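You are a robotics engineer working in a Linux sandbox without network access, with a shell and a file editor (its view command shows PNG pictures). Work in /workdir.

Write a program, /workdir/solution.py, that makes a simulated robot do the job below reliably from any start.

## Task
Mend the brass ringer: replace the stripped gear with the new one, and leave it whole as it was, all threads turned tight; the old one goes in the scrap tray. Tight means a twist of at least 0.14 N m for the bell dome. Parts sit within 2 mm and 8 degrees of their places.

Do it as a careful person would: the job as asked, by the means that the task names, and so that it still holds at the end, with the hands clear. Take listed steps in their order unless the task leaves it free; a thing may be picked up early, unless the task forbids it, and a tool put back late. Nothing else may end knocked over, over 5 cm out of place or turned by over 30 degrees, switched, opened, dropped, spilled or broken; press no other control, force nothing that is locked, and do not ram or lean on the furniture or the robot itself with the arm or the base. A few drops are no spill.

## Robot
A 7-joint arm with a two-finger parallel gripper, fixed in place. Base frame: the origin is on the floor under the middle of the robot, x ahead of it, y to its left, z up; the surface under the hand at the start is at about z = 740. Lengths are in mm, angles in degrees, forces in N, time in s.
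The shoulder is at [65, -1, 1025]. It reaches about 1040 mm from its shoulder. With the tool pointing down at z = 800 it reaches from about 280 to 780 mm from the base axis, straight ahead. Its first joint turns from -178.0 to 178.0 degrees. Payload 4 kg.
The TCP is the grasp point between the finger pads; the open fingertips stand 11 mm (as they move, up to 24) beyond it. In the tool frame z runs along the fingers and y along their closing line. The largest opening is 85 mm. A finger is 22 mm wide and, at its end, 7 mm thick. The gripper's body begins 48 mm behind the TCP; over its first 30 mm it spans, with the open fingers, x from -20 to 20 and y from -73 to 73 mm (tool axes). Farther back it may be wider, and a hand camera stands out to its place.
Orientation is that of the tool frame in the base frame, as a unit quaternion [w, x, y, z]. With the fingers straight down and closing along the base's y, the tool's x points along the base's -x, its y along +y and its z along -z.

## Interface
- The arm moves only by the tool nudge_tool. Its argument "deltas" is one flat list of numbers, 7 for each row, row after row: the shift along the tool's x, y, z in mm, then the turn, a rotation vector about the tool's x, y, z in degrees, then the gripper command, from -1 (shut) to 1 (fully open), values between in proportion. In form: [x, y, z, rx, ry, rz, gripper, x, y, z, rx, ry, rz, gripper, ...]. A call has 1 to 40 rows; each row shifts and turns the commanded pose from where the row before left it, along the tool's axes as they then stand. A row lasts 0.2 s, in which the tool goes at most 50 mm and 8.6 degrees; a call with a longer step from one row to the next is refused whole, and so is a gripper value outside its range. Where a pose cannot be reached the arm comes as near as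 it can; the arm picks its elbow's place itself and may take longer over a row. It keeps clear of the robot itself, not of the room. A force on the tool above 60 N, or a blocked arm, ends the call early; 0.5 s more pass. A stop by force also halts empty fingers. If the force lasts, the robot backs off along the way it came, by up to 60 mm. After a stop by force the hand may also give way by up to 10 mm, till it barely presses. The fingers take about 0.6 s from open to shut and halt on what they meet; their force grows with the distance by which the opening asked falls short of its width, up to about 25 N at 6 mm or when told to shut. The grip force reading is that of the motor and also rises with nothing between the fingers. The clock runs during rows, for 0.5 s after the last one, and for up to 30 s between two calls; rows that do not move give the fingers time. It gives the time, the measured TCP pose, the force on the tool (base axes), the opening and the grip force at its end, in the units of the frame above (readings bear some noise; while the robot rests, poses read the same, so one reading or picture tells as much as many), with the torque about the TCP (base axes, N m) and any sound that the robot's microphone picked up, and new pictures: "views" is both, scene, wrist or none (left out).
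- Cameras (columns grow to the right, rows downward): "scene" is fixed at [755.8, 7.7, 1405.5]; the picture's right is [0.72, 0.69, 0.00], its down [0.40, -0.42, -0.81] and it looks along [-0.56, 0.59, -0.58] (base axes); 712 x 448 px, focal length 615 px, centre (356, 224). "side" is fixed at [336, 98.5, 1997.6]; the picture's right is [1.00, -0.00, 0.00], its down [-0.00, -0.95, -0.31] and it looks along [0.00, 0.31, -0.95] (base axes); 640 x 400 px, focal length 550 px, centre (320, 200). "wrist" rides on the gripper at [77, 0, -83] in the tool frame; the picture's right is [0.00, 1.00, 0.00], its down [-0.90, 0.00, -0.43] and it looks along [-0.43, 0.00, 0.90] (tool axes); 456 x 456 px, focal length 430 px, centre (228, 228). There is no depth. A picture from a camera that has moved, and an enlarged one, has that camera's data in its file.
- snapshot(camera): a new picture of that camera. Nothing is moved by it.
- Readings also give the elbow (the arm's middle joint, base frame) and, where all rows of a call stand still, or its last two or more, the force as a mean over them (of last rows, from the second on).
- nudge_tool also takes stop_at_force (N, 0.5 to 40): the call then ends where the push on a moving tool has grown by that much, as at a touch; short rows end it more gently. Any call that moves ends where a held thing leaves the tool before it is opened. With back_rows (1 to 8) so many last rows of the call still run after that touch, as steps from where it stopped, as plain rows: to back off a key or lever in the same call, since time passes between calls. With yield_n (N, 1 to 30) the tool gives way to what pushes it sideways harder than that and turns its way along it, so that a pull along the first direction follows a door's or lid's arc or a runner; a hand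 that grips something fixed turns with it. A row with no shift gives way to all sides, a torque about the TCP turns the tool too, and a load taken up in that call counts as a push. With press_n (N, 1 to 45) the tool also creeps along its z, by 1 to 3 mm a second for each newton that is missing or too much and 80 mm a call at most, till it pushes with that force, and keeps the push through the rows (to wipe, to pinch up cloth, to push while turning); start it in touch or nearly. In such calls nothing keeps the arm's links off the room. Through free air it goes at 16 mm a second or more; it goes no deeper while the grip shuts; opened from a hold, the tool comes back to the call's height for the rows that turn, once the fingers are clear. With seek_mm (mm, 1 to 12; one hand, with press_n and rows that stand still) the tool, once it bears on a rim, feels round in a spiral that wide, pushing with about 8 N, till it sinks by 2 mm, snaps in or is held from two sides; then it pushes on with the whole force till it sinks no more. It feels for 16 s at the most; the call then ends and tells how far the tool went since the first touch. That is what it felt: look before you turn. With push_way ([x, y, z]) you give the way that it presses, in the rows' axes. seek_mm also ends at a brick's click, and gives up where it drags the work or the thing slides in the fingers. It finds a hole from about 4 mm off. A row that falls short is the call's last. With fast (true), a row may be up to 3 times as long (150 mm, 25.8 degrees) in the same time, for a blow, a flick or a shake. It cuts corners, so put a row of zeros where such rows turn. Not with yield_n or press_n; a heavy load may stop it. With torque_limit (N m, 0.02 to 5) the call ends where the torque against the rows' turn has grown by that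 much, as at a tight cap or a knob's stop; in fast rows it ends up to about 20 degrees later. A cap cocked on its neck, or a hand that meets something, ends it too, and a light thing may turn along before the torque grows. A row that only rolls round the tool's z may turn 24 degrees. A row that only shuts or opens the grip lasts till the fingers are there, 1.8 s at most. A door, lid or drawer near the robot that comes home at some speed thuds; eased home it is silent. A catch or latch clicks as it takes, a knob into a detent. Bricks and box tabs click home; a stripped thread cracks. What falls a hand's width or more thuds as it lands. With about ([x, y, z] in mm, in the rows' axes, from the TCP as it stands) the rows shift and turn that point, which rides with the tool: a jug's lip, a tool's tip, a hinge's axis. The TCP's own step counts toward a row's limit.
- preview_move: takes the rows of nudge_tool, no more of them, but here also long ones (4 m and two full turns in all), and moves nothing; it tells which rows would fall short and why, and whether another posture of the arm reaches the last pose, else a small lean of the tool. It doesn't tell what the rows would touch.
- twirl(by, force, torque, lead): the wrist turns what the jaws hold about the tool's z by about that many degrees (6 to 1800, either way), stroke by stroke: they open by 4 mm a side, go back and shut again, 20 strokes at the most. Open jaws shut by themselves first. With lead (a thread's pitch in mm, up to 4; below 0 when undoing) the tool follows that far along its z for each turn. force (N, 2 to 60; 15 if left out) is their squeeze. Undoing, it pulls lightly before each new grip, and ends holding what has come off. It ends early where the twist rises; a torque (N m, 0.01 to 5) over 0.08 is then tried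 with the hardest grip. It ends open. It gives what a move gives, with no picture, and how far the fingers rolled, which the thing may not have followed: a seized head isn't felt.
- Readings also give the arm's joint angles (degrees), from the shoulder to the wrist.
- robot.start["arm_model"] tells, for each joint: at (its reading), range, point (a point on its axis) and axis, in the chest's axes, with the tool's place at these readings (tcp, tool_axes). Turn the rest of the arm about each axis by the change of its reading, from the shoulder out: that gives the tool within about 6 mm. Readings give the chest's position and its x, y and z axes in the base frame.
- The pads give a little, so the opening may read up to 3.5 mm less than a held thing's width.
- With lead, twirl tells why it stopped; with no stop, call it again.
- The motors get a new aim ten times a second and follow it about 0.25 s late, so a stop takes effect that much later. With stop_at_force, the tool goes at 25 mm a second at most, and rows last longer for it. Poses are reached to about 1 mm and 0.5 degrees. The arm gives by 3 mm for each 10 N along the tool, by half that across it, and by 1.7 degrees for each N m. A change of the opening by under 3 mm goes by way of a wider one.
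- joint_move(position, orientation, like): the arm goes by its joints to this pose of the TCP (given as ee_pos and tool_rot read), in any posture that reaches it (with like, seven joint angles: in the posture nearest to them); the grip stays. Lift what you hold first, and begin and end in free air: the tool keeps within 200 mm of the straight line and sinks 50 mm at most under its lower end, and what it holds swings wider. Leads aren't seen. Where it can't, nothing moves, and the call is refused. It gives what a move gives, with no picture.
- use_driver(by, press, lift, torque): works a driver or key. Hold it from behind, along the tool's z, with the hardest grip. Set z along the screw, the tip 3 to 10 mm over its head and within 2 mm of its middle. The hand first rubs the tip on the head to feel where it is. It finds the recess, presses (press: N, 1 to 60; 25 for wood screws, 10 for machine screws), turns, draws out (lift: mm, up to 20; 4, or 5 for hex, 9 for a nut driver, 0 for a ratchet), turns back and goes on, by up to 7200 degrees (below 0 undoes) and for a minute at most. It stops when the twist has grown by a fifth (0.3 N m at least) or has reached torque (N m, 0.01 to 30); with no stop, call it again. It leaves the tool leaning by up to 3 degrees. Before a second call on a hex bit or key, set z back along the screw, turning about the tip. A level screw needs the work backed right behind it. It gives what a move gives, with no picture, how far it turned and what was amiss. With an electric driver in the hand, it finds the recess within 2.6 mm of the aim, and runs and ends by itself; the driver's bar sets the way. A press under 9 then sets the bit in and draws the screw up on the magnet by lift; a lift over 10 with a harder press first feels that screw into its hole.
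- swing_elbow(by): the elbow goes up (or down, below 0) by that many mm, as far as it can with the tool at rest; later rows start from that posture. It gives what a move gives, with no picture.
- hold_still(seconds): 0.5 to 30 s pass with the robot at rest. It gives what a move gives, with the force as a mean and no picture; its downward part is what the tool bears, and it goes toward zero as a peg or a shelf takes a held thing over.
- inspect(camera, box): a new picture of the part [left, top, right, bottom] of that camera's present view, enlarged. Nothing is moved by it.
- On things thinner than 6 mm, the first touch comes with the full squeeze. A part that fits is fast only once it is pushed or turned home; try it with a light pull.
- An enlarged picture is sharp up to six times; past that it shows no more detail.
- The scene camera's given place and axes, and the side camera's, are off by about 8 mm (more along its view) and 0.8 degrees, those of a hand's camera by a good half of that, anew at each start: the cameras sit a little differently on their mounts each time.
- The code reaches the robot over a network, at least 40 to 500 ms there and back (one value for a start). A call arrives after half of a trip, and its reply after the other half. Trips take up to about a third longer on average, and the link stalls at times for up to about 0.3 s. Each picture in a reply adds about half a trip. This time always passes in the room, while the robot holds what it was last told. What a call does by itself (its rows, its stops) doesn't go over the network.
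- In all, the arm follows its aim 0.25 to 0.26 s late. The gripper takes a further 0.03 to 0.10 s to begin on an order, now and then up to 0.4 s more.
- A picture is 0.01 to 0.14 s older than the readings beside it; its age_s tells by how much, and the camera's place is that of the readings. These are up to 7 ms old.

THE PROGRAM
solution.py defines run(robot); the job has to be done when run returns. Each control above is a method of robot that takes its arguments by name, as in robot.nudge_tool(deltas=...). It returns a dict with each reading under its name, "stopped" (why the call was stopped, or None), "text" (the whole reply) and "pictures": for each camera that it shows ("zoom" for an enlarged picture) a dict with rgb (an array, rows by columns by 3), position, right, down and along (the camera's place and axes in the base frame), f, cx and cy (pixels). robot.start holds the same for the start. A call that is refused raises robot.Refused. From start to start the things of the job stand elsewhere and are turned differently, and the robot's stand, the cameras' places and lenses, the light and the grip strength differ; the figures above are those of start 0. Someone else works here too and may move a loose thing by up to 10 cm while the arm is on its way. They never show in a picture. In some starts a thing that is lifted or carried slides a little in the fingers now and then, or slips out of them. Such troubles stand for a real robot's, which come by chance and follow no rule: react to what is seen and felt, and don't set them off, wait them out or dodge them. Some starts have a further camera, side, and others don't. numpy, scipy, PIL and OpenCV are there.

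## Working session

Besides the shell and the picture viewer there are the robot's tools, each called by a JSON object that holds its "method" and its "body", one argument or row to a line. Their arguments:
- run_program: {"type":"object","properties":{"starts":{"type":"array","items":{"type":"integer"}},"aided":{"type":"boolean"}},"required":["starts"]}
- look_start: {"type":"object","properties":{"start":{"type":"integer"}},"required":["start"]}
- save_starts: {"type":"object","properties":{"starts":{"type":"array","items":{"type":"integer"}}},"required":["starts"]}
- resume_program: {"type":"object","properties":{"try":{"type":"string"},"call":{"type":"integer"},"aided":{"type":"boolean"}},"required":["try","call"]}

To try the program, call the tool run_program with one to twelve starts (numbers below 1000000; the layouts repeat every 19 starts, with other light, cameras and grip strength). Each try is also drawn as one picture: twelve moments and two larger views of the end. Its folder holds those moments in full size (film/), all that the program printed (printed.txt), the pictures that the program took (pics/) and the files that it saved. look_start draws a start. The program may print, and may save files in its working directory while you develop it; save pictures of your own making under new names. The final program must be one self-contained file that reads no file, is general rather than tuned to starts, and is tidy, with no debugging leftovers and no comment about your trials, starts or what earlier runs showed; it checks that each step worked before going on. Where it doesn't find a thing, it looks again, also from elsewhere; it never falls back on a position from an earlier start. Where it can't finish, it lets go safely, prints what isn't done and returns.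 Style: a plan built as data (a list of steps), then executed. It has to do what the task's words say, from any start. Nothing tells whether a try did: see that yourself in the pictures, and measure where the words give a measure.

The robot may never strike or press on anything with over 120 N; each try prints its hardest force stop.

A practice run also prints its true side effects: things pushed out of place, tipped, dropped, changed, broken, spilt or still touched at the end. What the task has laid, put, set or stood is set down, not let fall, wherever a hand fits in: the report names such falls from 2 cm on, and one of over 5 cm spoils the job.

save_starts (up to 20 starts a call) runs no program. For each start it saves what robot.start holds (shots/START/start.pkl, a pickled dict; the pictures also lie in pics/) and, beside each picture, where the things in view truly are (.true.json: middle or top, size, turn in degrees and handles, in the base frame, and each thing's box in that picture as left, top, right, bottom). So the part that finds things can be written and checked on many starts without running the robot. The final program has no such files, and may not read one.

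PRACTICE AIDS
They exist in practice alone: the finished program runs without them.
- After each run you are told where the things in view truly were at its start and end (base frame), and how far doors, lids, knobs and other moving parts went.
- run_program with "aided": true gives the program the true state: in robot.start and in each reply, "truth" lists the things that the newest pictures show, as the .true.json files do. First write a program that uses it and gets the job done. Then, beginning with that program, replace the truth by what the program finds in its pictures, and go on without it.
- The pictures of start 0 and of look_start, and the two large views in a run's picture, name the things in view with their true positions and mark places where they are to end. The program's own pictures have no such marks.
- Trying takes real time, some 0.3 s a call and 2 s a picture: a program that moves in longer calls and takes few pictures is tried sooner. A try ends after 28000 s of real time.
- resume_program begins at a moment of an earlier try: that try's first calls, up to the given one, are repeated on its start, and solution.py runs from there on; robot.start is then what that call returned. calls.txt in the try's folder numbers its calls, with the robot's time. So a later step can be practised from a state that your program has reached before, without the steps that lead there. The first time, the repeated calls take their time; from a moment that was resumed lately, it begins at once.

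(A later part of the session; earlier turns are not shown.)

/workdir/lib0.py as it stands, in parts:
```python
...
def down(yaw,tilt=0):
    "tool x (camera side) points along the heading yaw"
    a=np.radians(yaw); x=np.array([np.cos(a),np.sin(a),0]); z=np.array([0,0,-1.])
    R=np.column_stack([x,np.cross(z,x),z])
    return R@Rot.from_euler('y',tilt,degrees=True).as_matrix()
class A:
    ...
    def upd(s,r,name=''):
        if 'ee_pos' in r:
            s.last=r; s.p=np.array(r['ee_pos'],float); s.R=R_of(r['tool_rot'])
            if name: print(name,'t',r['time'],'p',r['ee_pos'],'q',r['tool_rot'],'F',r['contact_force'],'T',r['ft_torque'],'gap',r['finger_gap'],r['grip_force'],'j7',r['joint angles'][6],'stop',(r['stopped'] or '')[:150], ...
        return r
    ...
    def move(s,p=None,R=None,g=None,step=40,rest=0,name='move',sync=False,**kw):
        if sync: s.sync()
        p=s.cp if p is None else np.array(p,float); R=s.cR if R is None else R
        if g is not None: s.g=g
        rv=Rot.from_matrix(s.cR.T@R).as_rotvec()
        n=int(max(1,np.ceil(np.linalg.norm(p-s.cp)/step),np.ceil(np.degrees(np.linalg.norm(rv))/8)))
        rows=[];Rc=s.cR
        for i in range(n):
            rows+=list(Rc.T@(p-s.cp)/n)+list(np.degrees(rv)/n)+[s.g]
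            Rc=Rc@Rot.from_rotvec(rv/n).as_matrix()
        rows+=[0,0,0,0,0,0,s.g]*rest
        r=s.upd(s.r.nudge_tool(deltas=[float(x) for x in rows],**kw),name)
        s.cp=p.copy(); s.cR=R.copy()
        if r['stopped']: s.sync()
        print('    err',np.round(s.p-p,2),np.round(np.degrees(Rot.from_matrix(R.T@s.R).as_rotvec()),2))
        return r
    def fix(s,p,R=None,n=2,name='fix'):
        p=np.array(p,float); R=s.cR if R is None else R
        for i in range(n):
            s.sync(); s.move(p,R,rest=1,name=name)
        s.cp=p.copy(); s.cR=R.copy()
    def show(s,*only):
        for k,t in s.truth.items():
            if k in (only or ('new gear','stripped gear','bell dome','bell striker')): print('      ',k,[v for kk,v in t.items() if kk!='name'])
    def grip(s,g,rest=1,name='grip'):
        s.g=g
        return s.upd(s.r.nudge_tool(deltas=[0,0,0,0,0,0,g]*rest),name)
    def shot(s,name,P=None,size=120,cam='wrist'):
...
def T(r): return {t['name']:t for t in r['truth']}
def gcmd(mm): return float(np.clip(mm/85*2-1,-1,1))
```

```bash
cd /workdir && cat > body.py <<'EOF'
def run(robot):
    np.set_printoptions(suppress=True)
    a=A(robot,gcmd(54)); import io,contextlib
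    R=down(0)
    with contextlib.redirect_stdout(io.StringIO()):
        a.move([275,447,880],down(90))
        a.move([275,447,880],down(150),g=gcmd(54))
        a.move([275,447,790],down(150))
        a.fix([275,447,790],down(150),1)
        a.move([275,447,768],down(150),stop_at_force=4)
    a.grip(-1,3)
    with contextlib.redirect_stdout(io.StringIO()):
        a.move([275,447,880],down(150))
        a.move([280,568,880],down(90))
        a.move([280,568,868],down(0))
    a.shot('j0',[280,568,845],220); a.show('bell striker'); print(a.p)
    off=(a.p-a.truth['bell striker']['centre'])[:2]
    for k,(dx,dy) in enumerate([(0,0),(1,0),(-1,0),(0,1),(0,-1),(2,0),(-2,0),(0,2),(0,-2),(0,0)]):
        C=np.array([280+off[0],568+off[1],0])
        P=C+[dx,dy,865]
        with contextlib.redirect_stdout(io.StringIO()):
            a.move(P,R)
            for i in range(4):
                e=a.p-P
                if np.hypot(*e[:2])<.4: break
                a.move(a.cp-e*.7,R)
            p0=a.p.copy()
            r=a.move(a.cp+[0,0,-30],R,step=1,stop_at_force=6)
            p1=a.p.copy()
            a.shot(f'j1{k:02d}',[280,568,825],220)
        t=a.truth['bell striker']
        print((dx,dy),'pre',np.round(p0-C,1),'end',np.round(p1-C,1),r['contact_force'],(r['stopped'] or '')[:18],t['centre'],t['tilt'],t['yaw'],r['finger_gap'])
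        if k<9:
          with contextlib.redirect_stdout(io.StringIO()):
            a.move([a.cp[0],a.cp[1],867],R,step=2)
    with contextlib.redirect_stdout(io.StringIO()):
        a.grip(gcmd(54),2)
        a.move([280,568,890],R)
        a.move([159,519,890],down(90),g=1)
        a.move([159,519,800],down(180),g=1)
    a.shot('j2'); a.show()
    D=a.truth['bell dome']['centre']
    with contextlib.redirect_stdout(io.StringIO()):
        a.move([D[0],D[1],790],down(180))
        a.fix([D[0],D[1],790],down(180),1)
        a.move([D[0],D[1],763],down(180),stop_at_force=4)
    a.grip(-1,3)
    with contextlib.redirect_stdout(io.StringIO()):
        a.move([D[0],D[1],880],down(180))
        a.move([280,568,880],down(180))
        a.move([280,568,862],down(180))
    a.shot('j3'); a.show(); print(a.p)
EOF
cat lib0.py body.py > solution.py
```

```text
(no output)
```

{"method": "resume_program", "body": {
  "try": "011_start0",
  "call": 159,
  "aided": true
}}

```text
start 0: the program ran to its end; ended at 493 s after 91 calls; force stops 0; side effects: rb dome is still touched; picture: runs/012_start0/film.png
truly, at the start (base frame, mm): new gear middle [302.0, 490.0, 746.0], turned 43.0 degrees; bell dome middle [280.0, 568.0, 826.0], turned 0.0 degrees; scrap tray top [485.0, 533.0, 744.0], turned 0.0 degrees; leaflet middle [293.0, 744.0, 873.0], turned -1.0 degrees
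truly, at the end (base frame, mm): new gear middle [295.0, 568.0, 812.0], turned 142.0 degrees; bell striker middle [280.0, 568.0, 818.0], turned -3.0 degrees; bell dome middle [279.0, 567.0, 854.0], turned 170.0 degrees; stripped gear middle [485.0, 534.0, 750.0], turned 90.0 degrees; scrap tray top [485.0, 533.0, 744.0], turned 0.0 degrees; leaflet middle [293.0, 744.0, 873.0], turned -1.0 degrees; scrap tray middle [485.0, 533.0, 754.0], turned 0.0 degrees; swarf magnet middle [645.0, 503.0, 751.0], turned 0.0 degrees; brush wheel middle [684.0, 588.0, 765.0], turned 0.0 degrees
grip t 375.5 p [274.9, 448.5, 766.9] q [-0.001, 0.256, 0.967, 0.001] F [-0.6, -0.1, -0.1] T [0.01, 0.01, 0.01] gap 38.0 25.1 j7 58.0 stop  [] [0.14, -0.14, -0.08]
       bell striker [[281.0, 568.0, 849.0], [38.0, 38.0, 14.0], 0.0, 2, [840.0, 857.0]]
[281.  568.5 867.9]
(0, 0) pre [ -0.3   0.1 865.3] end [  1.2  -0.4 837.7] [-0.7, -3.0, 1.8] stopped in row 30: [281.0, 568.0, 818.0] 2 0.0 38.0
(1, 0) pre [  0.8   0.1 865.3] end [  0.9  -0.6 857.3] [0.0, -0.4, -0.3] stopped in row 12: [281.0, 568.0, 838.0] 2 -1.0 38.0
(-1, 0) pre [ -0.7  -0.2 865.4] end [  0.2  -0.6 856.4] [2.0, -1.5, -0.9] stopped in row 12: [280.0, 568.0, 837.0] 2 -1.0 38.0
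(0, 1) pre [  0.2   1.6 864.2] end [  0.3   1.6 859.3] [-0.5, 0.4, 0.2] stopped in row 12: [280.0, 570.0, 840.0] 2 -1.0 38.0
(0, -1) pre [  0.3  -0.8 864.7] end [  0.7  -0.6 837.5] [-0.3, -2.6, 5.1]  [280.0, 568.0, 818.0] 2 -1.0 38.0
(2, 0) pre [  2.   -0.5 865.1] end [  1.8  -0.2 857.7] [-0.7, 0.3, 0.9] stopped in row 11: [281.0, 568.0, 839.0] 2 -1.0 38.0
(-2, 0) pre [ -2.1  -0.4 864.1] end [ -2.1   1.2 859.1] [-0.5, -0.3, 1.7] stopped in row 11: [277.0, 570.0, 840.0] 2 -1.0 38.0
(0, 2) pre [  0.2   1.5 864.5] end [  0.1   1.7 859.3] [0.0, -0.3, -0.4] stopped in row 11: [280.0, 570.0, 840.0] 2 -1.0 38.0
(0, -2) pre [ -0.1  -1.7 865.9] end [  0.5  -1.  837.6] [0.9, 1.6, 3.1]  [280.0, 568.0, 818.0] 2 -1.0 38.0
(0, 0) pre [  0.1   0.3 865.6] end [  0.    0.2 858.6] [0.5, -1.0, 1.1] stopped in row 12: [279.0, 569.0, 839.0] 2 -1.0 38.0
       new gear [[295.0, 568.0, 812.0], [17.0, 16.0, 12.0], 142.0, 0, [806.0, 818.0]]
       bell striker [[280.0, 568.0, 818.0], [38.0, 38.0, 14.0], -3.0, 0, [811.0, 825.0]]
       bell dome [[159.0, 519.0, 752.0], [56.0, 56.0, 23.0], 170.0, 0, [740.0, 763.0]]
       stripped gear [[485.0, 534.0, 750.0], [17.0, 16.0, 12.0], 90.0, 0, [744.0, 756.0]]
grip t 489.7 p [158.4, 518.6, 763.1] q [0.0, -0.001, 1.0, -0.001] F [0.3, -0.7, -0.6] T [0.01, -0.02, 0.01] gap 54.9 24.5 j7 69.8 stop  [] [-0.07, 0.14, 0.02]
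       new gear [[295.0, 568.0, 812.0], [17.0, 16.0, 12.0], 142.0, 0, [806.0, 818.0]]
       bell striker [[280.0, 568.0, 818.0], [38.0, 38.0, 14.0], -3.0, 0, [811.0, 825.0]]
       bell dome [[279.0, 567.0, 854.0], [56.0, 56.0, 23.0], 170.0, 0, [842.0, 865.0]]
       stripped gear [[485.0, 534.0, 750.0], [17.0, 16.0, 12.0], 90.0, 0, [744.0, 756.0]]
[278.3 566.3 865.5]
```

```bash
cd /workdir && tail -1 runs/012_start0/calls.txt; cat > body.py <<'EOF'
def run(robot):
    np.set_printoptions(suppress=True)
    a=A(robot,-1); import io,contextlib
    R=down(180)
    off=np.array([-.6,-.5])
    for k,(dx,dy) in enumerate([(0,0),(1,0),(-1,0),(0,1),(0,-1),(2,0),(-2,0),(0,2),(0,-2),(3.5,0),(0,3.5),(0,0)]):
        C=np.array([280+off[0],568+off[1],0])
        P=C+[dx,dy,852]
        with contextlib.redirect_stdout(io.StringIO()):
            a.move(P,R)
            for i in range(4):
                e=a.p-P
                if np.hypot(*e[:2])<.4: break
                a.move(a.cp-e*.7,R)
            p0=a.p.copy()
            r=a.move(a.cp+[0,0,-18],R,step=1,stop_at_force=8)
            p1=a.p.copy()
            a.shot(f'k1{k:02d}',[280,568,825],300)
        t=a.truth['bell dome']
        print((dx,dy),'pre',np.round(p0-C,1),'end',np.round(p1-C,1),r['contact_force'],(r['stopped'] or '')[:18],t['centre'],t['tilt'],t['yaw'],r['finger_gap'])
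        if k<11:
          with contextlib.redirect_stdout(io.StringIO()):
            a.move([a.cp[0],a.cp[1],853],R,step=2)
    for i in range(4):
        r=a.upd(robot.twirl(by=1800,force=15,lead=0.8,torque=0.2),'twirl'); print(r['text'].split('\n')[12:])
        a.shot(f'k2{i}s',[280,568,825],80,'scene'); a.show('bell dome')
        if r['stopped']: break
EOF
cat lib0.py body.py > solution.py
```

```text
250 493.4 s snapshot
```

{"method": "resume_program", "body": {
  "try": "012_start0",
  "call": 250,
  "aided": true
}}

```text
start 0: the program ran to its end; ended at 648 s after 79 calls; force stops 0; side effects: rb dome is still touched; picture: runs/013_start0/film.png
truly, at the start (base frame, mm): new gear middle [302.0, 490.0, 746.0], turned 43.0 degrees; bell dome middle [280.0, 568.0, 826.0], turned 0.0 degrees; scrap tray top [485.0, 533.0, 744.0], turned 0.0 degrees; leaflet middle [293.0, 744.0, 873.0], turned -1.0 degrees
truly, at the end (base frame, mm): new gear middle [295.0, 568.0, 812.0], turned 142.0 degrees; bell striker middle [280.0, 568.0, 818.0], turned 1.0 degrees; bell dome middle [280.0, 568.0, 827.0], turned 153.0 degrees; stripped gear middle [485.0, 534.0, 750.0], turned 90.0 degrees; scrap tray top [485.0, 533.0, 744.0], turned 0.0 degrees; leaflet middle [293.0, 744.0, 873.0], turned -1.0 degrees; scrap tray middle [485.0, 533.0, 754.0], turned 0.0 degrees; swarf magnet middle [645.0, 503.0, 751.0], turned 0.0 degrees; brush wheel middle [684.0, 588.0, 765.0], turned 0.0 degrees; wiper pad middle [710.0, 493.0, 754.0], turned 0.0 degrees
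(0, 0) pre [  0.   -0.1 851.7] end [  1.1   0.3 840.9] [-1.4, -3.2, 1.4] stopped in row 15: [280.0, 568.0, 829.0] 0 169.0 54.8
(1, 0) pre [  1.2  -0.2 850.9] end [  1.1   0.3 841.2] [-1.1, -0.2, -0.3] stopped in row 15: [280.0, 568.0, 829.0] 0 169.0 54.8
(-1, 0) pre [ -0.1  -0.3 852.6] end [  0.6   0.5 841.3] [2.3, 1.3, 0.2] stopped in row 18: [280.0, 568.0, 829.0] 0 169.0 54.8
(0, 1) pre [  0.    1.3 852. ] end [  0.6   0.5 841.2] [2.6, -2.6, -0.1] stopped in row 17: [280.0, 568.0, 829.0] 0 169.0 54.8
(0, -1) pre [ -0.5  -0.3 851. ] end [  0.5   0.3 841.5] [-0.2, 1.0, 0.9] stopped in row 18: [280.0, 568.0, 829.0] 0 169.0 54.8
(2, 0) pre [  1.7   0.4 852.7] end [  0.9   0.3 841.6] [-1.1, 0.1, 0.8] stopped in row 17: [280.0, 568.0, 829.0] 0 169.0 54.8
(-2, 0) pre [ -2.4  -0.2 852.3] end [ -2.3  -0.7 844.6] [0.4, -1.2, -0.2] stopped in row 14: [277.0, 567.0, 832.0] 1 169.0 54.8
(0, 2) pre [  0.3   1.9 850.5] end [  0.4   2.9 845.1] [-0.2, 0.9, -0.5] stopped in row 14: [280.0, 570.0, 832.0] 0 169.0 54.8
(0, -2) pre [ -0.3  -1.9 851.1] end [  0.3  -2.7 848.5] [-0.2, -0.6, -0.1] stopped in row 10: [280.0, 565.0, 832.0] 0 169.0 54.8
(3.5, 0) pre [  3.2   0.2 851.9] end [  3.9  -0.2 848.3] [-0.7, -0.5, 0.5] stopped in row 10: [283.0, 567.0, 832.0] 0 168.0 54.8
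(0, 3.5) pre [ -1.    3.6 852.6] end [  0.3   4.  848.4] [1.5, -0.4, 0.4] stopped in row 10: [280.0, 572.0, 832.0] 0 169.0 54.8
(0, 0) pre [  0.2  -0.1 851.5] end [  0.4   0.5 845.1] [0.6, 0.1, 0.6] stopped in row 13: [280.0, 568.0, 829.0] 0 169.0 54.8
twirl t 648.0 p [280.4, 566.8, 862.5] q [0.0, 0.911, 0.412, 0.002] F [0.1, -0.1, 0.6] T [-0.03, -0.02, -0.02] gap 0.2 20.2 j7 -25.0 stop the grip shut on nothing ['fingers rolled', 'strokes'] [0.49, 0.6, 1.61]
['fingers rolled: 714.0', 'strokes: 5', 'stopped: the grip shut on nothing']
       bell dome [[280.0, 568.0, 827.0], [56.0, 56.0, 23.0], 153.0, 0, [816.0, 839.0]]
```

```bash
cd /workdir && cat > body.py <<'EOF'
def run(robot):
    np.set_printoptions(suppress=True)
    a=A(robot,-1); import io,contextlib
    R=down(180)
    a.move([280,568,852],R); a.fix([280,568,852],R,1)
    r=a.move(a.cp+[0,0,-18],R,step=1,stop_at_force=8)
    a.grip(gcmd(68),2)
    a.shot(f'k2',[280,568,825],80,'scene'); a.show('bell dome')
    z=838.5
    for i in range(6):
        a.move([280,568,z],R,sync=True,g=gcmd(68))
        r=a.upd(robot.twirl(by=400,force=15,lead=0.8,torque=0.2),'twirl'); print(r['text'].split('\n')[12:])
        a.shot(f'k2{i}s',[280,568,825],80,'scene'); a.show('bell dome')
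        z-=r['fingers rolled']/360*.8
        if r['stopped']: break
    a.move([280,568,835.5],R,sync=True,g=gcmd(68))
    a.grip(-1,2)
    for i in range(8):
        r=a.upd(robot.nudge_tool(deltas=[0,0,0,0,0,0.3,-1]+[0,0,0,0,0,0,-1]*4),'t')
        if abs(r['ft_torque'][2])>.18: break
    a.shot(f'k3',[280,568,825],80,'scene'); a.show('bell dome')
    a.grip(1,2)
EOF
cat lib0.py body.py > solution.py
```

```text
(no output)
```

{"method": "resume_program", "body": {
  "try": "012_start0",
  "call": 250,
  "aided": true
}}

```text
start 0: the program ran to its end; ended at 567 s after 27 calls; force stops 0; side effects: none; picture: runs/014_start0/film.png
truly, at the start (base frame, mm): new gear middle [302.0, 490.0, 746.0], turned 43.0 degrees; bell dome middle [280.0, 568.0, 826.0], turned 0.0 degrees; scrap tray top [485.0, 533.0, 744.0], turned 0.0 degrees; leaflet middle [293.0, 744.0, 873.0], turned -1.0 degrees
truly, at the end (base frame, mm): new gear middle [295.0, 568.0, 812.0], turned 142.0 degrees; bell dome middle [280.0, 568.0, 828.0], turned -41.0 degrees; stripped gear middle [485.0, 534.0, 750.0], turned 90.0 degrees; scrap tray top [485.0, 533.0, 744.0], turned 0.0 degrees; leaflet middle [293.0, 744.0, 873.0], turned -1.0 degrees; scrap tray middle [485.0, 533.0, 754.0], turned 0.0 degrees; swarf magnet middle [645.0, 503.0, 751.0], turned 0.0 degrees; brush wheel middle [684.0, 588.0, 765.0], turned 0.0 degrees; wiper pad middle [710.0, 493.0, 754.0], turned 0.0 degrees
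6.0, 56.0, 23.0], 129.0, 0, [816.0, 840.0]]
move t 528.8 p [280.7, 567.3, 838.3] q [0.0, -0.296, 0.955, 0.001] F [0.0, 0.0, 0.0] T [0.01, -0.02, -0.04] gap 67.8 0.1 j7 -175.2 stop  ['out of reach, approached as far as the arm can'] 
    err [ 0.7  -0.7   0.69] [ -0.12   0.   -34.44]
twirl t 546.3 p [232.2, 550.8, 802.1] q [-0.002, 0.949, 0.314, -0.04] F [-0.2, -1.1, -0.4] T [0.13, 0.11, -0.02] gap 5.3 24.7 j7 2.9 stop the grip shut on nothing ['fingers rolled', 'strokes'] [-1.61, -0.31, 0.47]
['fingers rolled: 0.0', 'strokes: 0', 'stopped: the grip shut on nothing']
       bell dome [[280.0, 568.0, 828.0], [56.0, 56.0, 23.0], 80.0, 0, [816.0, 839.0]]
move t 551.0 p [279.9, 570.3, 837.6] q [0.002, -0.002, 1.0, -0.001] F [0.0, -0.3, -0.4] T [0.02, 0.02, 0.02] gap 68.3 0.0 j7 134.4 stop  [] 
    err [-0.1  2.3  2.1] [ 0.11 -0.23 -0.23]
grip t 552.2 p [281.0, 567.9, 837.4] q [0.002, 0.001, 1.0, -0.003] F [-0.3, -4.6, 2.0] T [0.13, 0.01, 0.03] gap 55.5 25.1 j7 134.2 stop  [] [-0.61, -3.44, 1.25]
t t 553.8 p [281.0, 567.9, 837.4] q [0.002, 0.004, 1.0, -0.003] F [-0.8, -3.6, 1.2] T [0.1, 0.01, 0.04] gap 55.5 24.9 j7 133.8 stop  [] [-0.67, -3.29, 0.74]
t t 555.4 p [281.0, 567.9, 837.4] q [0.002, 0.004, 1.0, -0.003] F [0.9, -1.9, 1.3] T [0.01, 0.02, 0.01] gap 55.5 24.8 j7 133.8 stop  [] [0.39, -2.44, 2.29]
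t t 557.0 p [281.0, 567.9, 837.4] q [0.002, 0.009, 1.0, -0.003] F [0.4, -1.9, 2.2] T [0.05, 0.02, 0.02] gap 55.5 25.1 j7 133.3 stop  [] [0.61, -2.44, 2.12]
t t 558.6 p [281.0, 567.9, 837.4] q [0.002, 0.009, 1.0, -0.003] F [0.7, -2.0, 2.4] T [0.0, 0.01, 0.03] gap 55.5 25.2 j7 133.3 stop  [] [0.74, -2.42, 2.1]
t t 560.2 p [281.0, 567.9, 837.4] q [0.002, 0.013, 1.0, -0.003] F [-0.3, -2.4, 2.4] T [0.02, -0.01, 0.07] gap 55.5 24.4 j7 132.8 stop  [] [0.68, -2.42, 2.34]
t t 561.8 p [281.0, 567.8, 837.4] q [0.002, 0.018, 1.0, -0.002] F [1.0, -2.5, 4.2] T [0.04, 0.0, 0.04] gap 55.5 24.1 j7 132.4 stop  [] [0.31, -3.09, 4.08]
t t 563.4 p [281.0, 567.8, 837.4] q [0.002, 0.018, 1.0, -0.003] F [-0.6, -4.0, 4.4] T [0.06, 0.01, 0.05] gap 55.5 24.8 j7 132.4 stop  [] [0.5, -2.95, 3.47]
t t 565.0 p [281.0, 567.8, 837.4] q [0.002, 0.022, 1.0, -0.002] F [0.1, -2.4, 4.0] T [-0.01, 0.04, 0.03] gap 55.5 24.4 j7 132.0 stop  [] [0.34, -2.82, 3.95]
       bell dome [[280.0, 568.0, 828.0], [56.0, 56.0, 23.0], -41.0, 0, [817.0, 840.0]]
grip t 567.1 p [281.0, 567.8, 837.4] q [0.002, 0.022, 1.0, -0.002] F [-0.6, 0.9, -0.4] T [0.01, 0.0, 0.01] gap 85.5 0.0 j7 132.0 stop  [] [0.12, -0.21, 0.01]
```

```bash
cd /workdir && cat runs/014_start0/printed.txt | grep -v -e '^move' -e err | head -20 | cut -c1-320
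```

```text
fix t 495.5 p [280.8, 568.3, 850.6] q [0.001, 0.0, 1.0, -0.004] F [0.1, -0.1, -1.0] T [0.02, -0.05, 0.03] gap 55.0 25.1 j7 90.2 stop  [] 
grip t 499.9 p [282.0, 569.3, 841.2] q [0.0, 0.0, 1.0, -0.004] F [0.5, 0.4, 0.7] T [0.0, -0.04, 0.01] gap 68.5 0.0 j7 90.2 stop  [] [-0.2, -0.49, 0.16]
       bell dome [[280.0, 568.0, 829.0], [56.0, 56.0, 23.0], 169.0, 0, [817.0, 840.0]]
twirl t 524.3 p [280.5, 567.6, 837.5] q [-0.001, 0.939, -0.345, 0.0] F [0.0, 0.5, -0.4] T [0.05, -0.01, 0.02] gap 69.6 0.1 j7 -103.1 stop  ['fingers rolled', 'strokes'] [0.14, 0.09, -0.05]
['fingers rolled: 400.0', 'strokes: 3']
       bell dome [[280.0, 568.0, 828.0], [56.0, 56.0, 23.0], 129.0, 0, [816.0, 840.0]]
twirl t 546.3 p [232.2, 550.8, 802.1] q [-0.002, 0.949, 0.314, -0.04] F [-0.2, -1.1, -0.4] T [0.13, 0.11, -0.02] gap 5.3 24.7 j7 2.9 stop the grip shut on nothing ['fingers rolled', 'strokes'] [-1.61, -0.31, 0.47]
['fingers rolled: 0.0', 'strokes: 0', 'stopped: the grip shut on nothing']
       bell dome [[280.0, 568.0, 828.0], [56.0, 56.0, 23.0], 80.0, 0, [816.0, 839.0]]
grip t 552.2 p [281.0, 567.9, 837.4] q [0.002, 0.001, 1.0, -0.003] F [-0.3, -4.6, 2.0] T [0.13, 0.01, 0.03] gap 55.5 25.1 j7 134.2 stop  [] [-0.61, -3.44, 1.25]
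t t 553.8 p [281.0, 567.9, 837.4] q [0.002, 0.004, 1.0, -0.003] F [-0.8, -3.6, 1.2] T [0.1, 0.01, 0.04] gap 55.5 24.9 j7 133.8 stop  [] [-0.67, -3.29, 0.74]
t t 555.4 p [281.0, 567.9, 837.4] q [0.002, 0.004, 1.0, -0.003] F [0.9, -1.9, 1.3] T [0.01, 0.02, 0.01] gap 55.5 24.8 j7 133.8 stop  [] [0.39, -2.44, 2.29]
t t 557.0 p [281.0, 567.9, 837.4] q [0.002, 0.009, 1.0, -0.003] F [0.4, -1.9, 2.2] T [0.05, 0.02, 0.02] gap 55.5 25.1 j7 133.3 stop  [] [0.61, -2.44, 2.12]
t t 558.6 p [281.0, 567.9, 837.4] q [0.002, 0.009, 1.0, -0.003] F [0.7, -2.0, 2.4] T [0.0, 0.01, 0.03] gap 55.5 25.2 j7 133.3 stop  [] [0.74, -2.42, 2.1]
t t 560.2 p [281.0, 567.9, 837.4] q [0.002, 0.013, 1.0, -0.003] F [-0.3, -2.4, 2.4] T [0.02, -0.01, 0.07] gap 55.5 24.4 j7 132.8 stop  [] [0.68, -2.42, 2.34]
t t 561.8 p [281.0, 567.8, 837.4] q [0.002, 0.018, 1.0, -0.002] F [1.0, -2.5, 4.2] T [0.04, 0.0, 0.04] gap 55.5 24.1 j7 132.4 stop  [] [0.31, -3.09, 4.08]
t t 563.4 p [281.0, 567.8, 837.4] q [0.002, 0.018, 1.0, -0.003] F [-0.6, -4.0, 4.4] T [0.06, 0.01, 0.05] gap 55.5 24.8 j7 132.4 stop  [] [0.5, -2.95, 3.47]
t t 565.0 p [281.0, 567.8, 837.4] q [0.002, 0.022, 1.0, -0.002] F [0.1, -2.4, 4.0] T [-0.01, 0.04, 0.03] gap 55.5 24.4 j7 132.0 stop  [] [0.34, -2.82, 3.95]
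       bell dome [[280.0, 568.0, 828.0], [56.0, 56.0, 23.0], -41.0, 0, [817.0, 840.0]]
grip t 567.1 p [281.0, 567.8, 837.4] q [0.002, 0.022, 1.0, -0.002] F [-0.6, 0.9, -0.4] T [0.01, 0.0, 0.01] gap 85.5 0.0 j7 132.0 stop  [] [0.12, -0.21, 0.01]
```

```bash
cd /workdir && python3 - <<'EOF'
s=open('lib0.py').read()
s=s.replace("""        n=int(max(1,""","""        if abs(rv[2])>.9*np.linalg.norm(rv) and abs(s.last['joint angles'][6]-np.degrees(rv[2]))>178: rv=rv*(1-2*np.pi/np.linalg.norm(rv))
        n=int(max(1,""")
s=s.replace("np.degrees(np.linalg.norm(rv))/8)","np.degrees(np.linalg.norm(rv))/8.5)")
open('lib0.py','w').write(s)
EOF
cat > body.py <<'EOF'
def run(robot):
    np.set_printoptions(suppress=True)
    a=A(robot,-1); import io,contextlib
    R=down(180)
    a.move([280,568,852],R); a.fix([280,568,852],R,1)
    r=a.move(a.cp+[0,0,-18],R,step=1,stop_at_force=8)
    a.grip(gcmd(68),2)
    a.shot(f'k2',[280,568,825],80,'scene'); a.show('bell dome')
    z=838.5
    for i in range(6):
        a.move([280,568,z],a.R if i else R,sync=True,g=gcmd(68))
        r=a.upd(robot.twirl(by=600,force=15,lead=0.8,torque=0.2),'twirl'); print(r['text'].split('\n')[12:])
        a.shot(f'k2{i}s',[280,568,825],80,'scene'); a.show('bell dome')
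        z-=r['fingers rolled']/360*.8
        if r['stopped']: break
    a.move([280,568,835.5],a.R,sync=True,g=gcmd(68))
    a.grip(-1,2)
    for i in range(12):
        r=a.upd(robot.nudge_tool(deltas=[0,0,0,0,0,0.3,-1]+[0,0,0,0,0,0,-1]*4))
        print(r['ft_torque'],r['joint angles'][6],r['mean force'])
        if abs(r['ft_torque'][2])>.2: break
    a.shot(f'k3',[280,568,825],80,'scene'); a.show('bell dome')
    a.grip(1,2)
EOF
cat lib0.py body.py > solution.py
```

```text
(no output)
```

{"method": "resume_program", "body": {
  "try": "012_start0",
  "call": 250,
  "aided": true
}}

```text
start 0: the program ran to its end; ended at 632 s after 25 calls; force stops 0; side effects: none; picture: runs/015_start0/film.png
truly, at the start (base frame, mm): new gear middle [302.0, 490.0, 746.0], turned 43.0 degrees; bell dome middle [280.0, 568.0, 826.0], turned 0.0 degrees; scrap tray top [485.0, 533.0, 744.0], turned 0.0 degrees; leaflet middle [293.0, 744.0, 873.0], turned -1.0 degrees
truly, at the end (base frame, mm): bell dome middle [280.0, 568.0, 826.0], turned 174.0 degrees; stripped gear middle [485.0, 534.0, 750.0], turned 90.0 degrees; scrap tray top [485.0, 533.0, 744.0], turned 0.0 degrees; leaflet middle [293.0, 744.0, 873.0], turned -1.0 degrees; scrap tray middle [485.0, 533.0, 754.0], turned 0.0 degrees; swarf magnet middle [645.0, 503.0, 751.0], turned 0.0 degrees; brush wheel middle [684.0, 588.0, 765.0], turned 0.0 degrees; wiper pad middle [710.0, 493.0, 754.0], turned 0.0 degrees
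 569.5, 841.0] q [0.0, -0.001, 1.0, -0.004] F [0.3, 0.1, 0.1] T [0.02, 0.02, 0.02] gap 68.5 0.1 j7 90.3 stop  [] [-0.44, -0.33, 0.03]
       bell dome [[280.0, 568.0, 829.0], [56.0, 56.0, 23.0], 169.0, 0, [817.0, 840.0]]
move t 501.2 p [280.1, 567.5, 838.4] q [0.0, 0.0, 1.0, 0.002] F [-1.1, 0.5, 0.0] T [-0.01, 0.01, -0.03] gap 68.5 0.0 j7 89.6 stop  [] 
    err [ 0.1 -0.5 -0.1] [-0.23  0.   -0.  ]
twirl t 538.0 p [280.2, 567.9, 837.2] q [-0.004, 0.864, -0.504, 0.001] F [0.4, -0.7, -0.9] T [0.0, 0.02, -0.02] gap 69.3 0.1 j7 -120.4 stop  ['fingers rolled', 'strokes'] [0.05, 0.07, 0.0]
['fingers rolled: 600.0', 'strokes: 4']
       bell dome [[280.0, 568.0, 827.0], [56.0, 56.0, 23.0], -71.0, 0, [816.0, 839.0]]
move t 539.8 p [280.2, 567.9, 837.2] q [-0.004, 0.864, -0.504, 0.001] F [0.5, 1.3, -0.4] T [0.0, 0.0, -0.01] gap 68.2 0.0 j7 -120.4 stop  [] 
    err [ 0.2  -0.1   0.03] [0. 0. 0.]
twirl t 595.0 p [280.2, 567.9, 836.2] q [-0.003, 0.869, 0.494, 0.005] F [0.1, 0.3, -0.6] T [0.05, -0.01, 0.01] gap 69.5 0.0 j7 -16.3 stop  ['fingers rolled', 'strokes'] [-0.2, -0.15, -0.15]
['fingers rolled: 600.0', 'strokes: 5']
       bell dome [[280.0, 568.0, 826.0], [56.0, 56.0, 23.0], 48.0, 0, [815.0, 838.0]]
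move t 596.7 p [279.4, 567.4, 836.0] q [-0.003, 0.869, 0.494, 0.005] F [-0.4, -0.6, 0.1] T [0.03, -0.02, -0.04] gap 68.3 0.0 j7 -16.4 stop  [] 
    err [-0.6  -0.6   0.17] [0. 0. 0.]
twirl t 624.6 p [280.2, 568.2, 835.5] q [-0.002, 0.84, 0.543, 0.006] F [0.5, 0.0, 0.0] T [-0.02, 0.01, 0.01] gap 68.9 0.0 j7 -10.6 stop the twist at the wrist rose to the torque asked for ['fingers rolled', 'strokes'] [-0.16, -0.05, -0.06]
['fingers rolled: 209.0', 'strokes: 4', 'stopped: the twist at the wrist rose to the torque asked for']
       bell dome [[280.0, 568.0, 826.0], [56.0, 56.0, 23.0], 174.0, 0, [814.0, 837.0]]
move t 625.8 p [280.2, 568.3, 835.5] q [-0.002, 0.84, 0.543, 0.006] F [-0.1, 0.8, -0.4] T [-0.01, 0.02, -0.02] gap 68.9 0.0 j7 -10.6 stop  [] 
    err [0.2 0.3 0. ] [0. 0. 0.]
grip t 627.2 p [280.2, 568.3, 835.7] q [-0.002, 0.84, 0.543, 0.006] F [0.1, 0.1, 0.5] T [0.02, 0.01, 0.01] gap 55.9 25.2 j7 -10.6 stop  [] [-0.27, 0.11, 0.15]
[0.03, 0.02, 0.18] -10.7 [0.18, -0.04, 0.05]
[0.01, 0.02, 0.21] -10.8 [1.55, 1.83, 0.0]
       bell dome [[280.0, 568.0, 826.0], [56.0, 56.0, 23.0], 174.0, 0, [814.0, 837.0]]
grip t 632.3 p [279.6, 567.1, 835.6] q [-0.002, 0.843, 0.538, 0.006] F [-0.3, 0.6, -0.2] T [0.04, 0.01, -0.01] gap 85.0 0.0 j7 -11.3 stop  [] [0.24, 0.42, -0.27]
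```

```bash
cd /workdir && tail -4 runs/015_start0/calls.txt; cat > body.py <<'EOF'
def run(robot):
    np.set_printoptions(suppress=True)
    a=A(robot,-1); import io,contextlib
    out=[]
    for i in range(25):
        r=a.upd(robot.nudge_tool(deltas=[0,0,0,0,0,1.5,-1]+[0,0,0,0,0,0,-1]*2))
        out.append((r['ft_torque'][2],r['joint angles'][6]))
        ex=[l for l in r['text'].split('\n')[13:]]
        if ex: print(i,ex)
    print(out)
    a.grip(1,2)
EOF
cat lib0.py body.py > solution.py
```

```text
272 630.4 s nudge_tool
273 630.5 s snapshot
274 630.7 s inspect
275 632.3 s nudge_tool
```

{"method": "resume_program", "body": {
  "try": "015_start0",
  "call": 274,
  "aided": true
}}

```text
start 0: the program ran to its end; ended at 662 s after 26 calls; force stops 0; side effects: none; picture: runs/016_start0/film.png
truly, at the start (base frame, mm): new gear middle [302.0, 490.0, 746.0], turned 43.0 degrees; bell dome middle [280.0, 568.0, 826.0], turned 0.0 degrees; scrap tray top [485.0, 533.0, 744.0], turned 0.0 degrees; leaflet middle [293.0, 744.0, 873.0], turned -1.0 degrees
truly, at the end (base frame, mm): bell dome middle [280.0, 568.0, 826.0], turned 169.0 degrees; stripped gear middle [485.0, 534.0, 750.0], turned 90.0 degrees; scrap tray top [485.0, 533.0, 744.0], turned 0.0 degrees; leaflet middle [293.0, 744.0, 873.0], turned -1.0 degrees; scrap tray middle [485.0, 533.0, 754.0], turned 0.0 degrees; swarf magnet middle [645.0, 503.0, 751.0], turned 0.0 degrees; brush wheel middle [684.0, 588.0, 765.0], turned 0.0 degrees; wiper pad middle [710.0, 493.0, 754.0], turned 0.0 degrees
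[(0.27, -12.1), (0.25, -13.4), (0.25, -14.8), (0.49, -15.6), (0.47, -17.1), (0.5, -18.3), (0.43, -19.7), (0.44, -20.9), (0.39, -22.3), (0.34, -23.7), (0.31, -25.0), (0.3, -26.3), (0.24, -27.6), (0.59, -28.5), (0.63, -29.8), (0.53, -31.2), (0.57, -32.5), (0.58, -33.8), (0.48, -35.2), (0.49, -36.5), (0.42, -38.0), (0.42, -39.3), (0.38, -40.5), (0.36, -41.7), (0.31, -43.2)]
grip t 662.0 p [279.2, 567.6, 835.5] q [-0.002, 0.971, 0.239, 0.005] F [0.9, 0.2, -0.3] T [-0.03, -0.01, 0.0] gap 85.5 0.0 j7 -43.7 stop  [] [-0.34, -0.33, 0.11]
```

```bash
cd /workdir && sed -n '160,172p' runs/012_start0/calls.txt | tr '\n' ';'; cat > body.py <<'EOF'
def run(robot):
    np.set_printoptions(suppress=True)
    a=A(robot,-1); import io,contextlib
    R=down(0)
    for k,(dx,dy) in enumerate([(0,0),(.8,0),(-.8,0),(0,.8),(0,-.8),(1.3,0),(-1.3,0),(0,1.3),(0,-1.3),(0,0)]):
        C=np.array([280.6,567.7,0])
        P=C+[dx,dy,861.5]
        with contextlib.redirect_stdout(io.StringIO()):
            a.move(P,R,sync=True)
            for i in range(6):
                e=a.p-P
                if np.hypot(*e[:2])<.3: break
                a.move(a.cp-e*.6,R)
            p0=a.p.copy(); t0=a.last['time']
            r=a.move(a.cp+[0,0,-8],R,step=.5,stop_at_force=8,yield_n=1.5)
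            p1=a.p.copy();R1=a.R.copy()
            a.shot(f'j1{k:02d}',[280,568,825],220)
        t=a.truth['bell striker']
        print((dx,dy),i,'pre',np.round(p0-C,1),'end',np.round(p1-C,1),np.round(np.degrees(Rot.from_matrix(R.T@R1).as_rotvec()),1),r['contact_force'],(r['stopped'] or '')[:18],t['tilt'],t['yaw'],round(r['time']-t0,1))
        with contextlib.redirect_stdout(io.StringIO()):
            a.move([a.p[0],a.p[1],864],R,step=2,sync=True)
    print(r['text'])
EOF
cat lib0.py body.py > solution.py
```

```text
160 368.0 s nudge_tool;161 370.2 s nudge_tool;162 371.4 s nudge_tool;163 372.4 s nudge_tool;164 373.9 s nudge_tool;165 375.5 s nudge_tool;166 376.9 s nudge_tool;167 379.1 s nudge_tool;168 382.1 s nudge_tool;169 382.2 s snapshot;170 382.3 s inspect;171 383.3 s nudge_tool;172 384.1 s nudge_tool;
```

{"method": "resume_program", "body": {
  "try": "012_start0",
  "call": 168,
  "aided": true
}}

```text
start 0: the program ran to its end; ended at 467 s after 64 calls; force stops 0; side effects: rb striker is still touched; picture: runs/017_start0/film.png
truly, at the start (base frame, mm): new gear middle [302.0, 490.0, 746.0], turned 43.0 degrees; bell dome middle [280.0, 568.0, 826.0], turned 0.0 degrees; scrap tray top [485.0, 533.0, 744.0], turned 0.0 degrees; leaflet middle [293.0, 744.0, 873.0], turned -1.0 degrees
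truly, at the end (base frame, mm): new gear middle [295.0, 568.0, 812.0], turned 142.0 degrees; bell striker middle [281.0, 568.0, 845.0], turned -1.0 degrees; bell dome middle [159.0, 519.0, 752.0], turned 170.0 degrees; stripped gear middle [485.0, 534.0, 750.0], turned 90.0 degrees; scrap tray top [485.0, 533.0, 744.0], turned 0.0 degrees; leaflet middle [293.0, 744.0, 873.0], turned -1.0 degrees; scrap tray middle [485.0, 533.0, 754.0], turned 0.0 degrees; swarf magnet middle [645.0, 503.0, 751.0], turned 0.0 degrees; brush wheel middle [684.0, 588.0, 765.0], turned 0.0 degrees; wiper pad middle [710.0, 493.0, 754.0], turned 0.0 degrees
(0, 0) 0 pre [  0.2   0.2 861. ] end [ -0.1  -0.1 854.1] [-0.1 -0.5  0.1] [0.8, 1.0, 0.5]  2 -1.0 3.8
(0.8, 0) 0 pre [  0.7   0.  861.9] end [  0.7  -0.6 854.1] [ 0.2  0.  -0.5] [0.0, -0.4, 0.1]  2 0.0 3.8
(-0.8, 0) 2 pre [ -0.7   0.1 862. ] end [ -0.3   0.  854.3] [-0.5 -0.1  0.1] [0.0, -0.1, -0.7]  2 -1.0 3.8
(0, 0.8) 5 pre [ -0.6   0.9 861.6] end [  0.    0.2 853.5] [0.2 0.  0.1] [0.4, -0.2, 0.1]  2 -1.0 3.9
(0, -0.8) 0 pre [  0.   -0.8 861.4] end [  0.1  -0.6 853.4] [-0.1  0.   0.3] [0.4, 0.5, 0.1]  2 -1.0 3.8
(1.3, 0) 5 pre [  1.1  -0.3 860.9] end [  0.8  -0.3 853. ] [ 0.   0.  -0.2] [-0.1, 0.3, 0.6]  2 -1.0 3.8
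(-1.3, 0) 0 pre [ -1.3   0.3 861.2] end [ -0.2  -0.3 855.7] [0.  0.  0.2] [1.7, -0.3, 0.5]  2 -1.0 3.8
(0, 1.3) 5 pre [ -0.3   2.  861.6] end [  0.    0.3 856.9] [0.  0.  0.2] [0.9, -0.2, 0.2]  2 -1.0 3.8
(0, -1.3) 2 pre [  0.2  -1.3 860.7] end [  0.1  -0.5 853.8] [0.1 0.  0.2] [-0.4, 0.9, -1.0]  2 -1.0 3.8
(0, 0) 1 pre [ -0.2   0.2 860.7] end [  0.6   0.3 852.4] [-0.3  0.3 -0.3] [-0.7, -0.1, -0.2]  2 -1.0 3.8
time: 464.4
ee_pos: [281.2, 568.0, 852.4]
tool_rot: [0.003, 1.0, 0.003, 0.003]
contact_force: [-0.7, -0.1, -0.2]
ft_torque: [0.06, 0.03, 0.0]
finger_gap: 38.2
grip_force: 25.2
joint angles: [69.3, 50.4, 1.0, 64.1, -0.5, 65.6, -68.1]
elbow: [177.5, 301.6, 1289.9]
joints allow a turn about the tool's z of: [130.0, -270.0]
chest position: [-0.1, -0.0, 1024.8]
chest axes: [[1.0, 0.0, 0.0], [0.0, 1.0, 0.0], [0.0, 0.0, 1.0]]
```

```bash
cd /workdir && cat > aided.py <<'EOF'
import numpy as np, pickle
from scipy.spatial.transform import Rotation as Rot
UP=np.array([0,0,1.])
def wrap(a): return (a+180)%360-180
def heading_of(v): return float(np.degrees(np.arctan2(v[1],v[0])))
def level(h):
    a=np.radians(h); return np.array([np.cos(a),np.sin(a),0.])
def tool_rot(h,pitch=0):
    x=level(h); R=np.column_stack([x,np.cross(-UP,x),-UP])
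    return R@Rot.from_euler('y',pitch,degrees=True).as_matrix()
def swing(a,b):
    c=np.cross(a,b); n=np.linalg.norm(c)
    return c/n*np.arctan2(n,a@b) if n>1e-9 else np.zeros(3)
def split(R):
    lean=swing(-UP,R[:,2]); return heading_of(Rot.from_rotvec(-lean).apply(R[:,0])),lean
def tip(g): return np.sqrt(57.15**2-(g/2-5)**2)-32.6
LOG=open('log.txt','w')
def log(*a): print(*a,file=LOG,flush=True)
class Lost(Exception): pass
class Arm:
    def __init__(s,robot):
        s.robot=robot; s.grip=1.; s.note(robot.start); s.truth={}; s.n=0; s.held=None
        s.base=np.array(robot.start['chest position'])+robot.start['arm_model']['point'][0]
    def note(s,r):
        s.reply=r; s.pos=np.array(r['ee_pos']); w,x,y,z=r['tool_rot']; s.rot=Rot.from_quat([x,y,z,w]).as_matrix(); s.gap=r['finger_gap']
        log(r['time'],r['ee_pos'],r['contact_force'],r['finger_gap'],r['grip_force'],r['joint angles'][6],[l for l in r['text'].split('\n')[8:] if not l.startswith(('chest','elbow','joint'))])
        return r
    def rel(s,p,h): return wrap(h-heading_of(p-s.base))
    def go(s,pos,rot=None,step=40,**kw):
        pos=np.array(pos,float); rot=s.rot if rot is None else rot
        h0,l0=split(s.rot); h1,l1=split(rot); j=s.reply['joint angles'][6]
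        now=j+wrap(s.rel(s.pos,h0)-j)
        turn=s.rel(pos,h1)-now+wrap(heading_of(pos-s.base)-heading_of(s.pos-s.base))
        if abs(wrap(turn))<5: turn=wrap(turn)
        n=int(max(1,np.ceil(np.linalg.norm(pos-s.pos)/step),np.ceil((abs(turn)+np.degrees(np.linalg.norm(l1-l0)))/8)))
        rows=[];R=s.rot;d=(pos-s.pos)/n
        for k in range(1,n+1):
            N=Rot.from_rotvec(l0+(l1-l0)*k/n).as_matrix()@tool_rot(h0+turn*k/n)
            rows.append([*(R.T@d),*Rot.from_matrix(R.T@N).as_rotvec(degrees=True),s.grip]);R=N
        for k in range(0,n,40):
            r=s.note(s.robot.nudge_tool(deltas=[float(v) for row in rows[k:k+40] for v in row],**kw))
            if s.held and s.gap<s.held-4: raise Lost
            if r['stopped']: return r['stopped']
    def settle(s,pos,rot,tol=.6):
        for i in range(5):
            e=pos-s.pos
            if np.hypot(*e[:2])<tol and abs(e[2])<1.2: break
            s.go(s.pos+.7*e,rot if i==0 else None)
    def fingers(s,mm):
        s.grip=float(np.clip(mm/42.5-1,-1,1)); s.note(s.robot.nudge_tool(deltas=[0,0,0,0,0,0,s.grip]*2))
    def look(s,name,cam='wrist'):
        r=s.robot.snapshot(camera=cam); s.n+=1
        s.truth.update({t['name']:t for t in r['truth']})
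        pickle.dump(dict(pic=r['pictures'][cam],pos=s.pos,rot=s.rot,truth=r['truth'],gap=s.gap),open(f'p{s.n:02d}_{name}.pkl','wb'))
        log('look',name,[(t['name'],t.get('centre'),t.get('tilt')) for t in r['truth'] if 'gear' in t['name'] or 'bell' in t['name']])
    def C(s,n):
        t=s.truth[n]; return np.array(t.get('centre') or t['top'],float)
def run(robot):
    a=Arm(robot); a.truth={t['name']:t for t in robot.start['truth']}
    D=a.C('bell dome'); psi=a.truth['bell dome']['yaw']; az=heading_of(D-a.base); sg=np.sign(a.reply['joint angles'][6])
    for k,(rel,z,pitch) in enumerate([(135,260,0),(45,260,0),(-45,260,0),(-135,260,0),(-90,170,20),(90,170,-20)]):
        a.go([D[0],D[1],740+z],tool_rot(az+sg*rel,pitch)); a.look(f'survey{k}')
    ex,ey=level(psi),level(psi+90); O=D*[1,1,0]
    R=tool_rot(psi)
    a.fingers(72); a.go(O+UP*880,R); a.look('dome')
    z=835.7
    for i in range(8):
        a.go(O+UP*z,a.rot if i else R,stop_at_force=None if i else 8) if 0 else a.go(O+UP*z,a.rot if i else R,step=10)
        r=a.note(robot.twirl(by=-600,force=30,lead=-0.8)); z+=abs(r['fingers rolled'])/360*.8
        if a.gap<60: break
    a.grip=-1.
    W={'bell dome':55,'bell striker':38,'new gear':16.5,'stripped gear':16.5}
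    GZ={'bell dome':10.5,'bell striker':20.5,'new gear':25.3,'stripped gear':25.3}
    def pick(n):
        for i in range(4):
            P=a.C(n); onr=P[2]>790
            h=psi
            if not onr and n=='new gear' and np.hypot(*(P-D)[:2])<95:
                h=heading_of(P-D)
                if abs(a.rel(P,h))>150: h+=180
            Rg=tool_rot(h)
            a.fingers(W[n]+13)
            a.go(a.pos*[1,1,0]+UP*max(a.pos[2],880)); a.go(P*[1,1,0]+UP*880,Rg); a.look('over_'+n[-4:])
            if np.linalg.norm(a.C(n)-P)>3: print('moved far',n,P,a.C(n)); continue
            if a.truth[n]['tilt']>15: print('GIVE UP',a.truth[n]); raise SystemExit
            G=P+UP*GZ[n]
            a.go(G+UP*25,Rg); a.settle(G+UP*25,Rg); a.look('near_'+n[-4:])
            if np.linalg.norm(a.C(n)-P)>3: print('moved near',n,P,a.C(n)); continue
            a.go(G,Rg,step=3,stop_at_force=4); a.fingers(0)
            if abs(a.gap-W[n])<3: a.held=W[n]; return
            print('missed',n,a.gap); a.look('missed','scene')
        raise SystemExit
    def lift(): a.go(a.pos+UP*30,step=4); a.go(a.pos*[1,1,0]+UP*880,step=20)
    def release(n): a.held=None; a.fingers(W[n]+13); a.go(a.pos+UP*35,step=10)
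    def put(n,P,floor=740):
        lift(); a.go(P*[1,1,0]+UP*880,R,step=25); a.go(P*[1,1,0]+UP*(floor+48),R,step=20); a.look('hand_'+n[-4:])
        a.go(P*[1,1,0]+UP*(floor+10),R,step=1.5,stop_at_force=3); release(n); a.look('put_'+n[-4:])
    def fit(n,P,ztop,zseat):
        lift(); a.go(P*[1,1,0]+UP*880,R,step=25); a.look('fit_'+n[-4:])
        off=a.pos-a.C(n); log('off',off,a.truth[n])
        if abs(off[2]-GZ[n])>2.2 or a.truth[n]['tilt']>3: print('slid',n,off,a.truth[n]['tilt'])
        for dx,dy in [(0,0),(1,0),(-1,0),(0,1),(0,-1),(1,1),(-1,-1),(1,-1),(-1,1)]:
            T=P*[1,1,0]+off+[dx,dy,ztop+3]
            a.go(T,R,step=5); a.settle(T,R,.4)
            a.go(a.pos*[1,1,0]+UP*(zseat+off[2]-3),step=.7,stop_at_force=7,yield_n=1.5)
            log('depth',a.pos[2]-off[2]-zseat)
            if a.pos[2]-off[2]<zseat+1.8: break
            print('retry',n); a.go(a.pos+UP*5,step=2)
        release(n); a.look('fitted_'+n[-4:])
    def job(n,f,have=False):
        for i in range(4):
            try:
                if not have: pick(n)
                have=False; return f()
            except Lost:
                a.held=None; p=a.pos.copy(); txt=a.reply['stopped']; a.go(a.pos+UP*30); a.look('lost','scene'); a.look('lost')
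                print('LOST',n,'at',p,'->',a.truth[n]['centre'],a.truth[n]['tilt'],'ringer',D,txt[:40] if txt else None)
    def spot(avoid):
        for u,v in [(-130,-30),(-130,-110),(-200,-70),(-210,10),(-60,-120),(-280,-50),(-280,-120)]:
            P=O+u*ex+v*ey
            if all(np.hypot(*(a.C(n)-P)[:2])>75 for n in avoid) and np.hypot(*P[:2])>300: return P
    try:
        a.held=55; job('bell dome',lambda:put('bell dome',spot(['new gear'])),True)
        a.go(a.pos*[1,1,0]+UP*880); a.go(O+UP*880,R); a.look('open')
        job('bell striker',lambda:put('bell striker',spot(['new gear','bell dome'])))
        job('stripped gear',lambda:(a.look('tray','scene'),put('stripped gear',a.C('scrap tray'),744)))
        job('new gear',lambda:fit('new gear',O+16*ex,823,812))
        job('bell striker',lambda:fit('bell striker',O,840,818))
        job('bell dome',lambda:fit('bell dome',O,832,829))
    except SystemExit: return
    z=838.7; a.fingers(70)
    for i in range(6):
        a.go(O+UP*z,a.rot,step=10)
        r=a.note(robot.twirl(by=600,force=15,lead=0.8,torque=0.22)); z-=abs(r['fingers rolled'])/360*.8
        if r['stopped']: print(r['stopped']); break
    a.fingers(85); a.go(O+UP*920)
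EOF
cp aided.py solution.py
```

```text
(no output)
```

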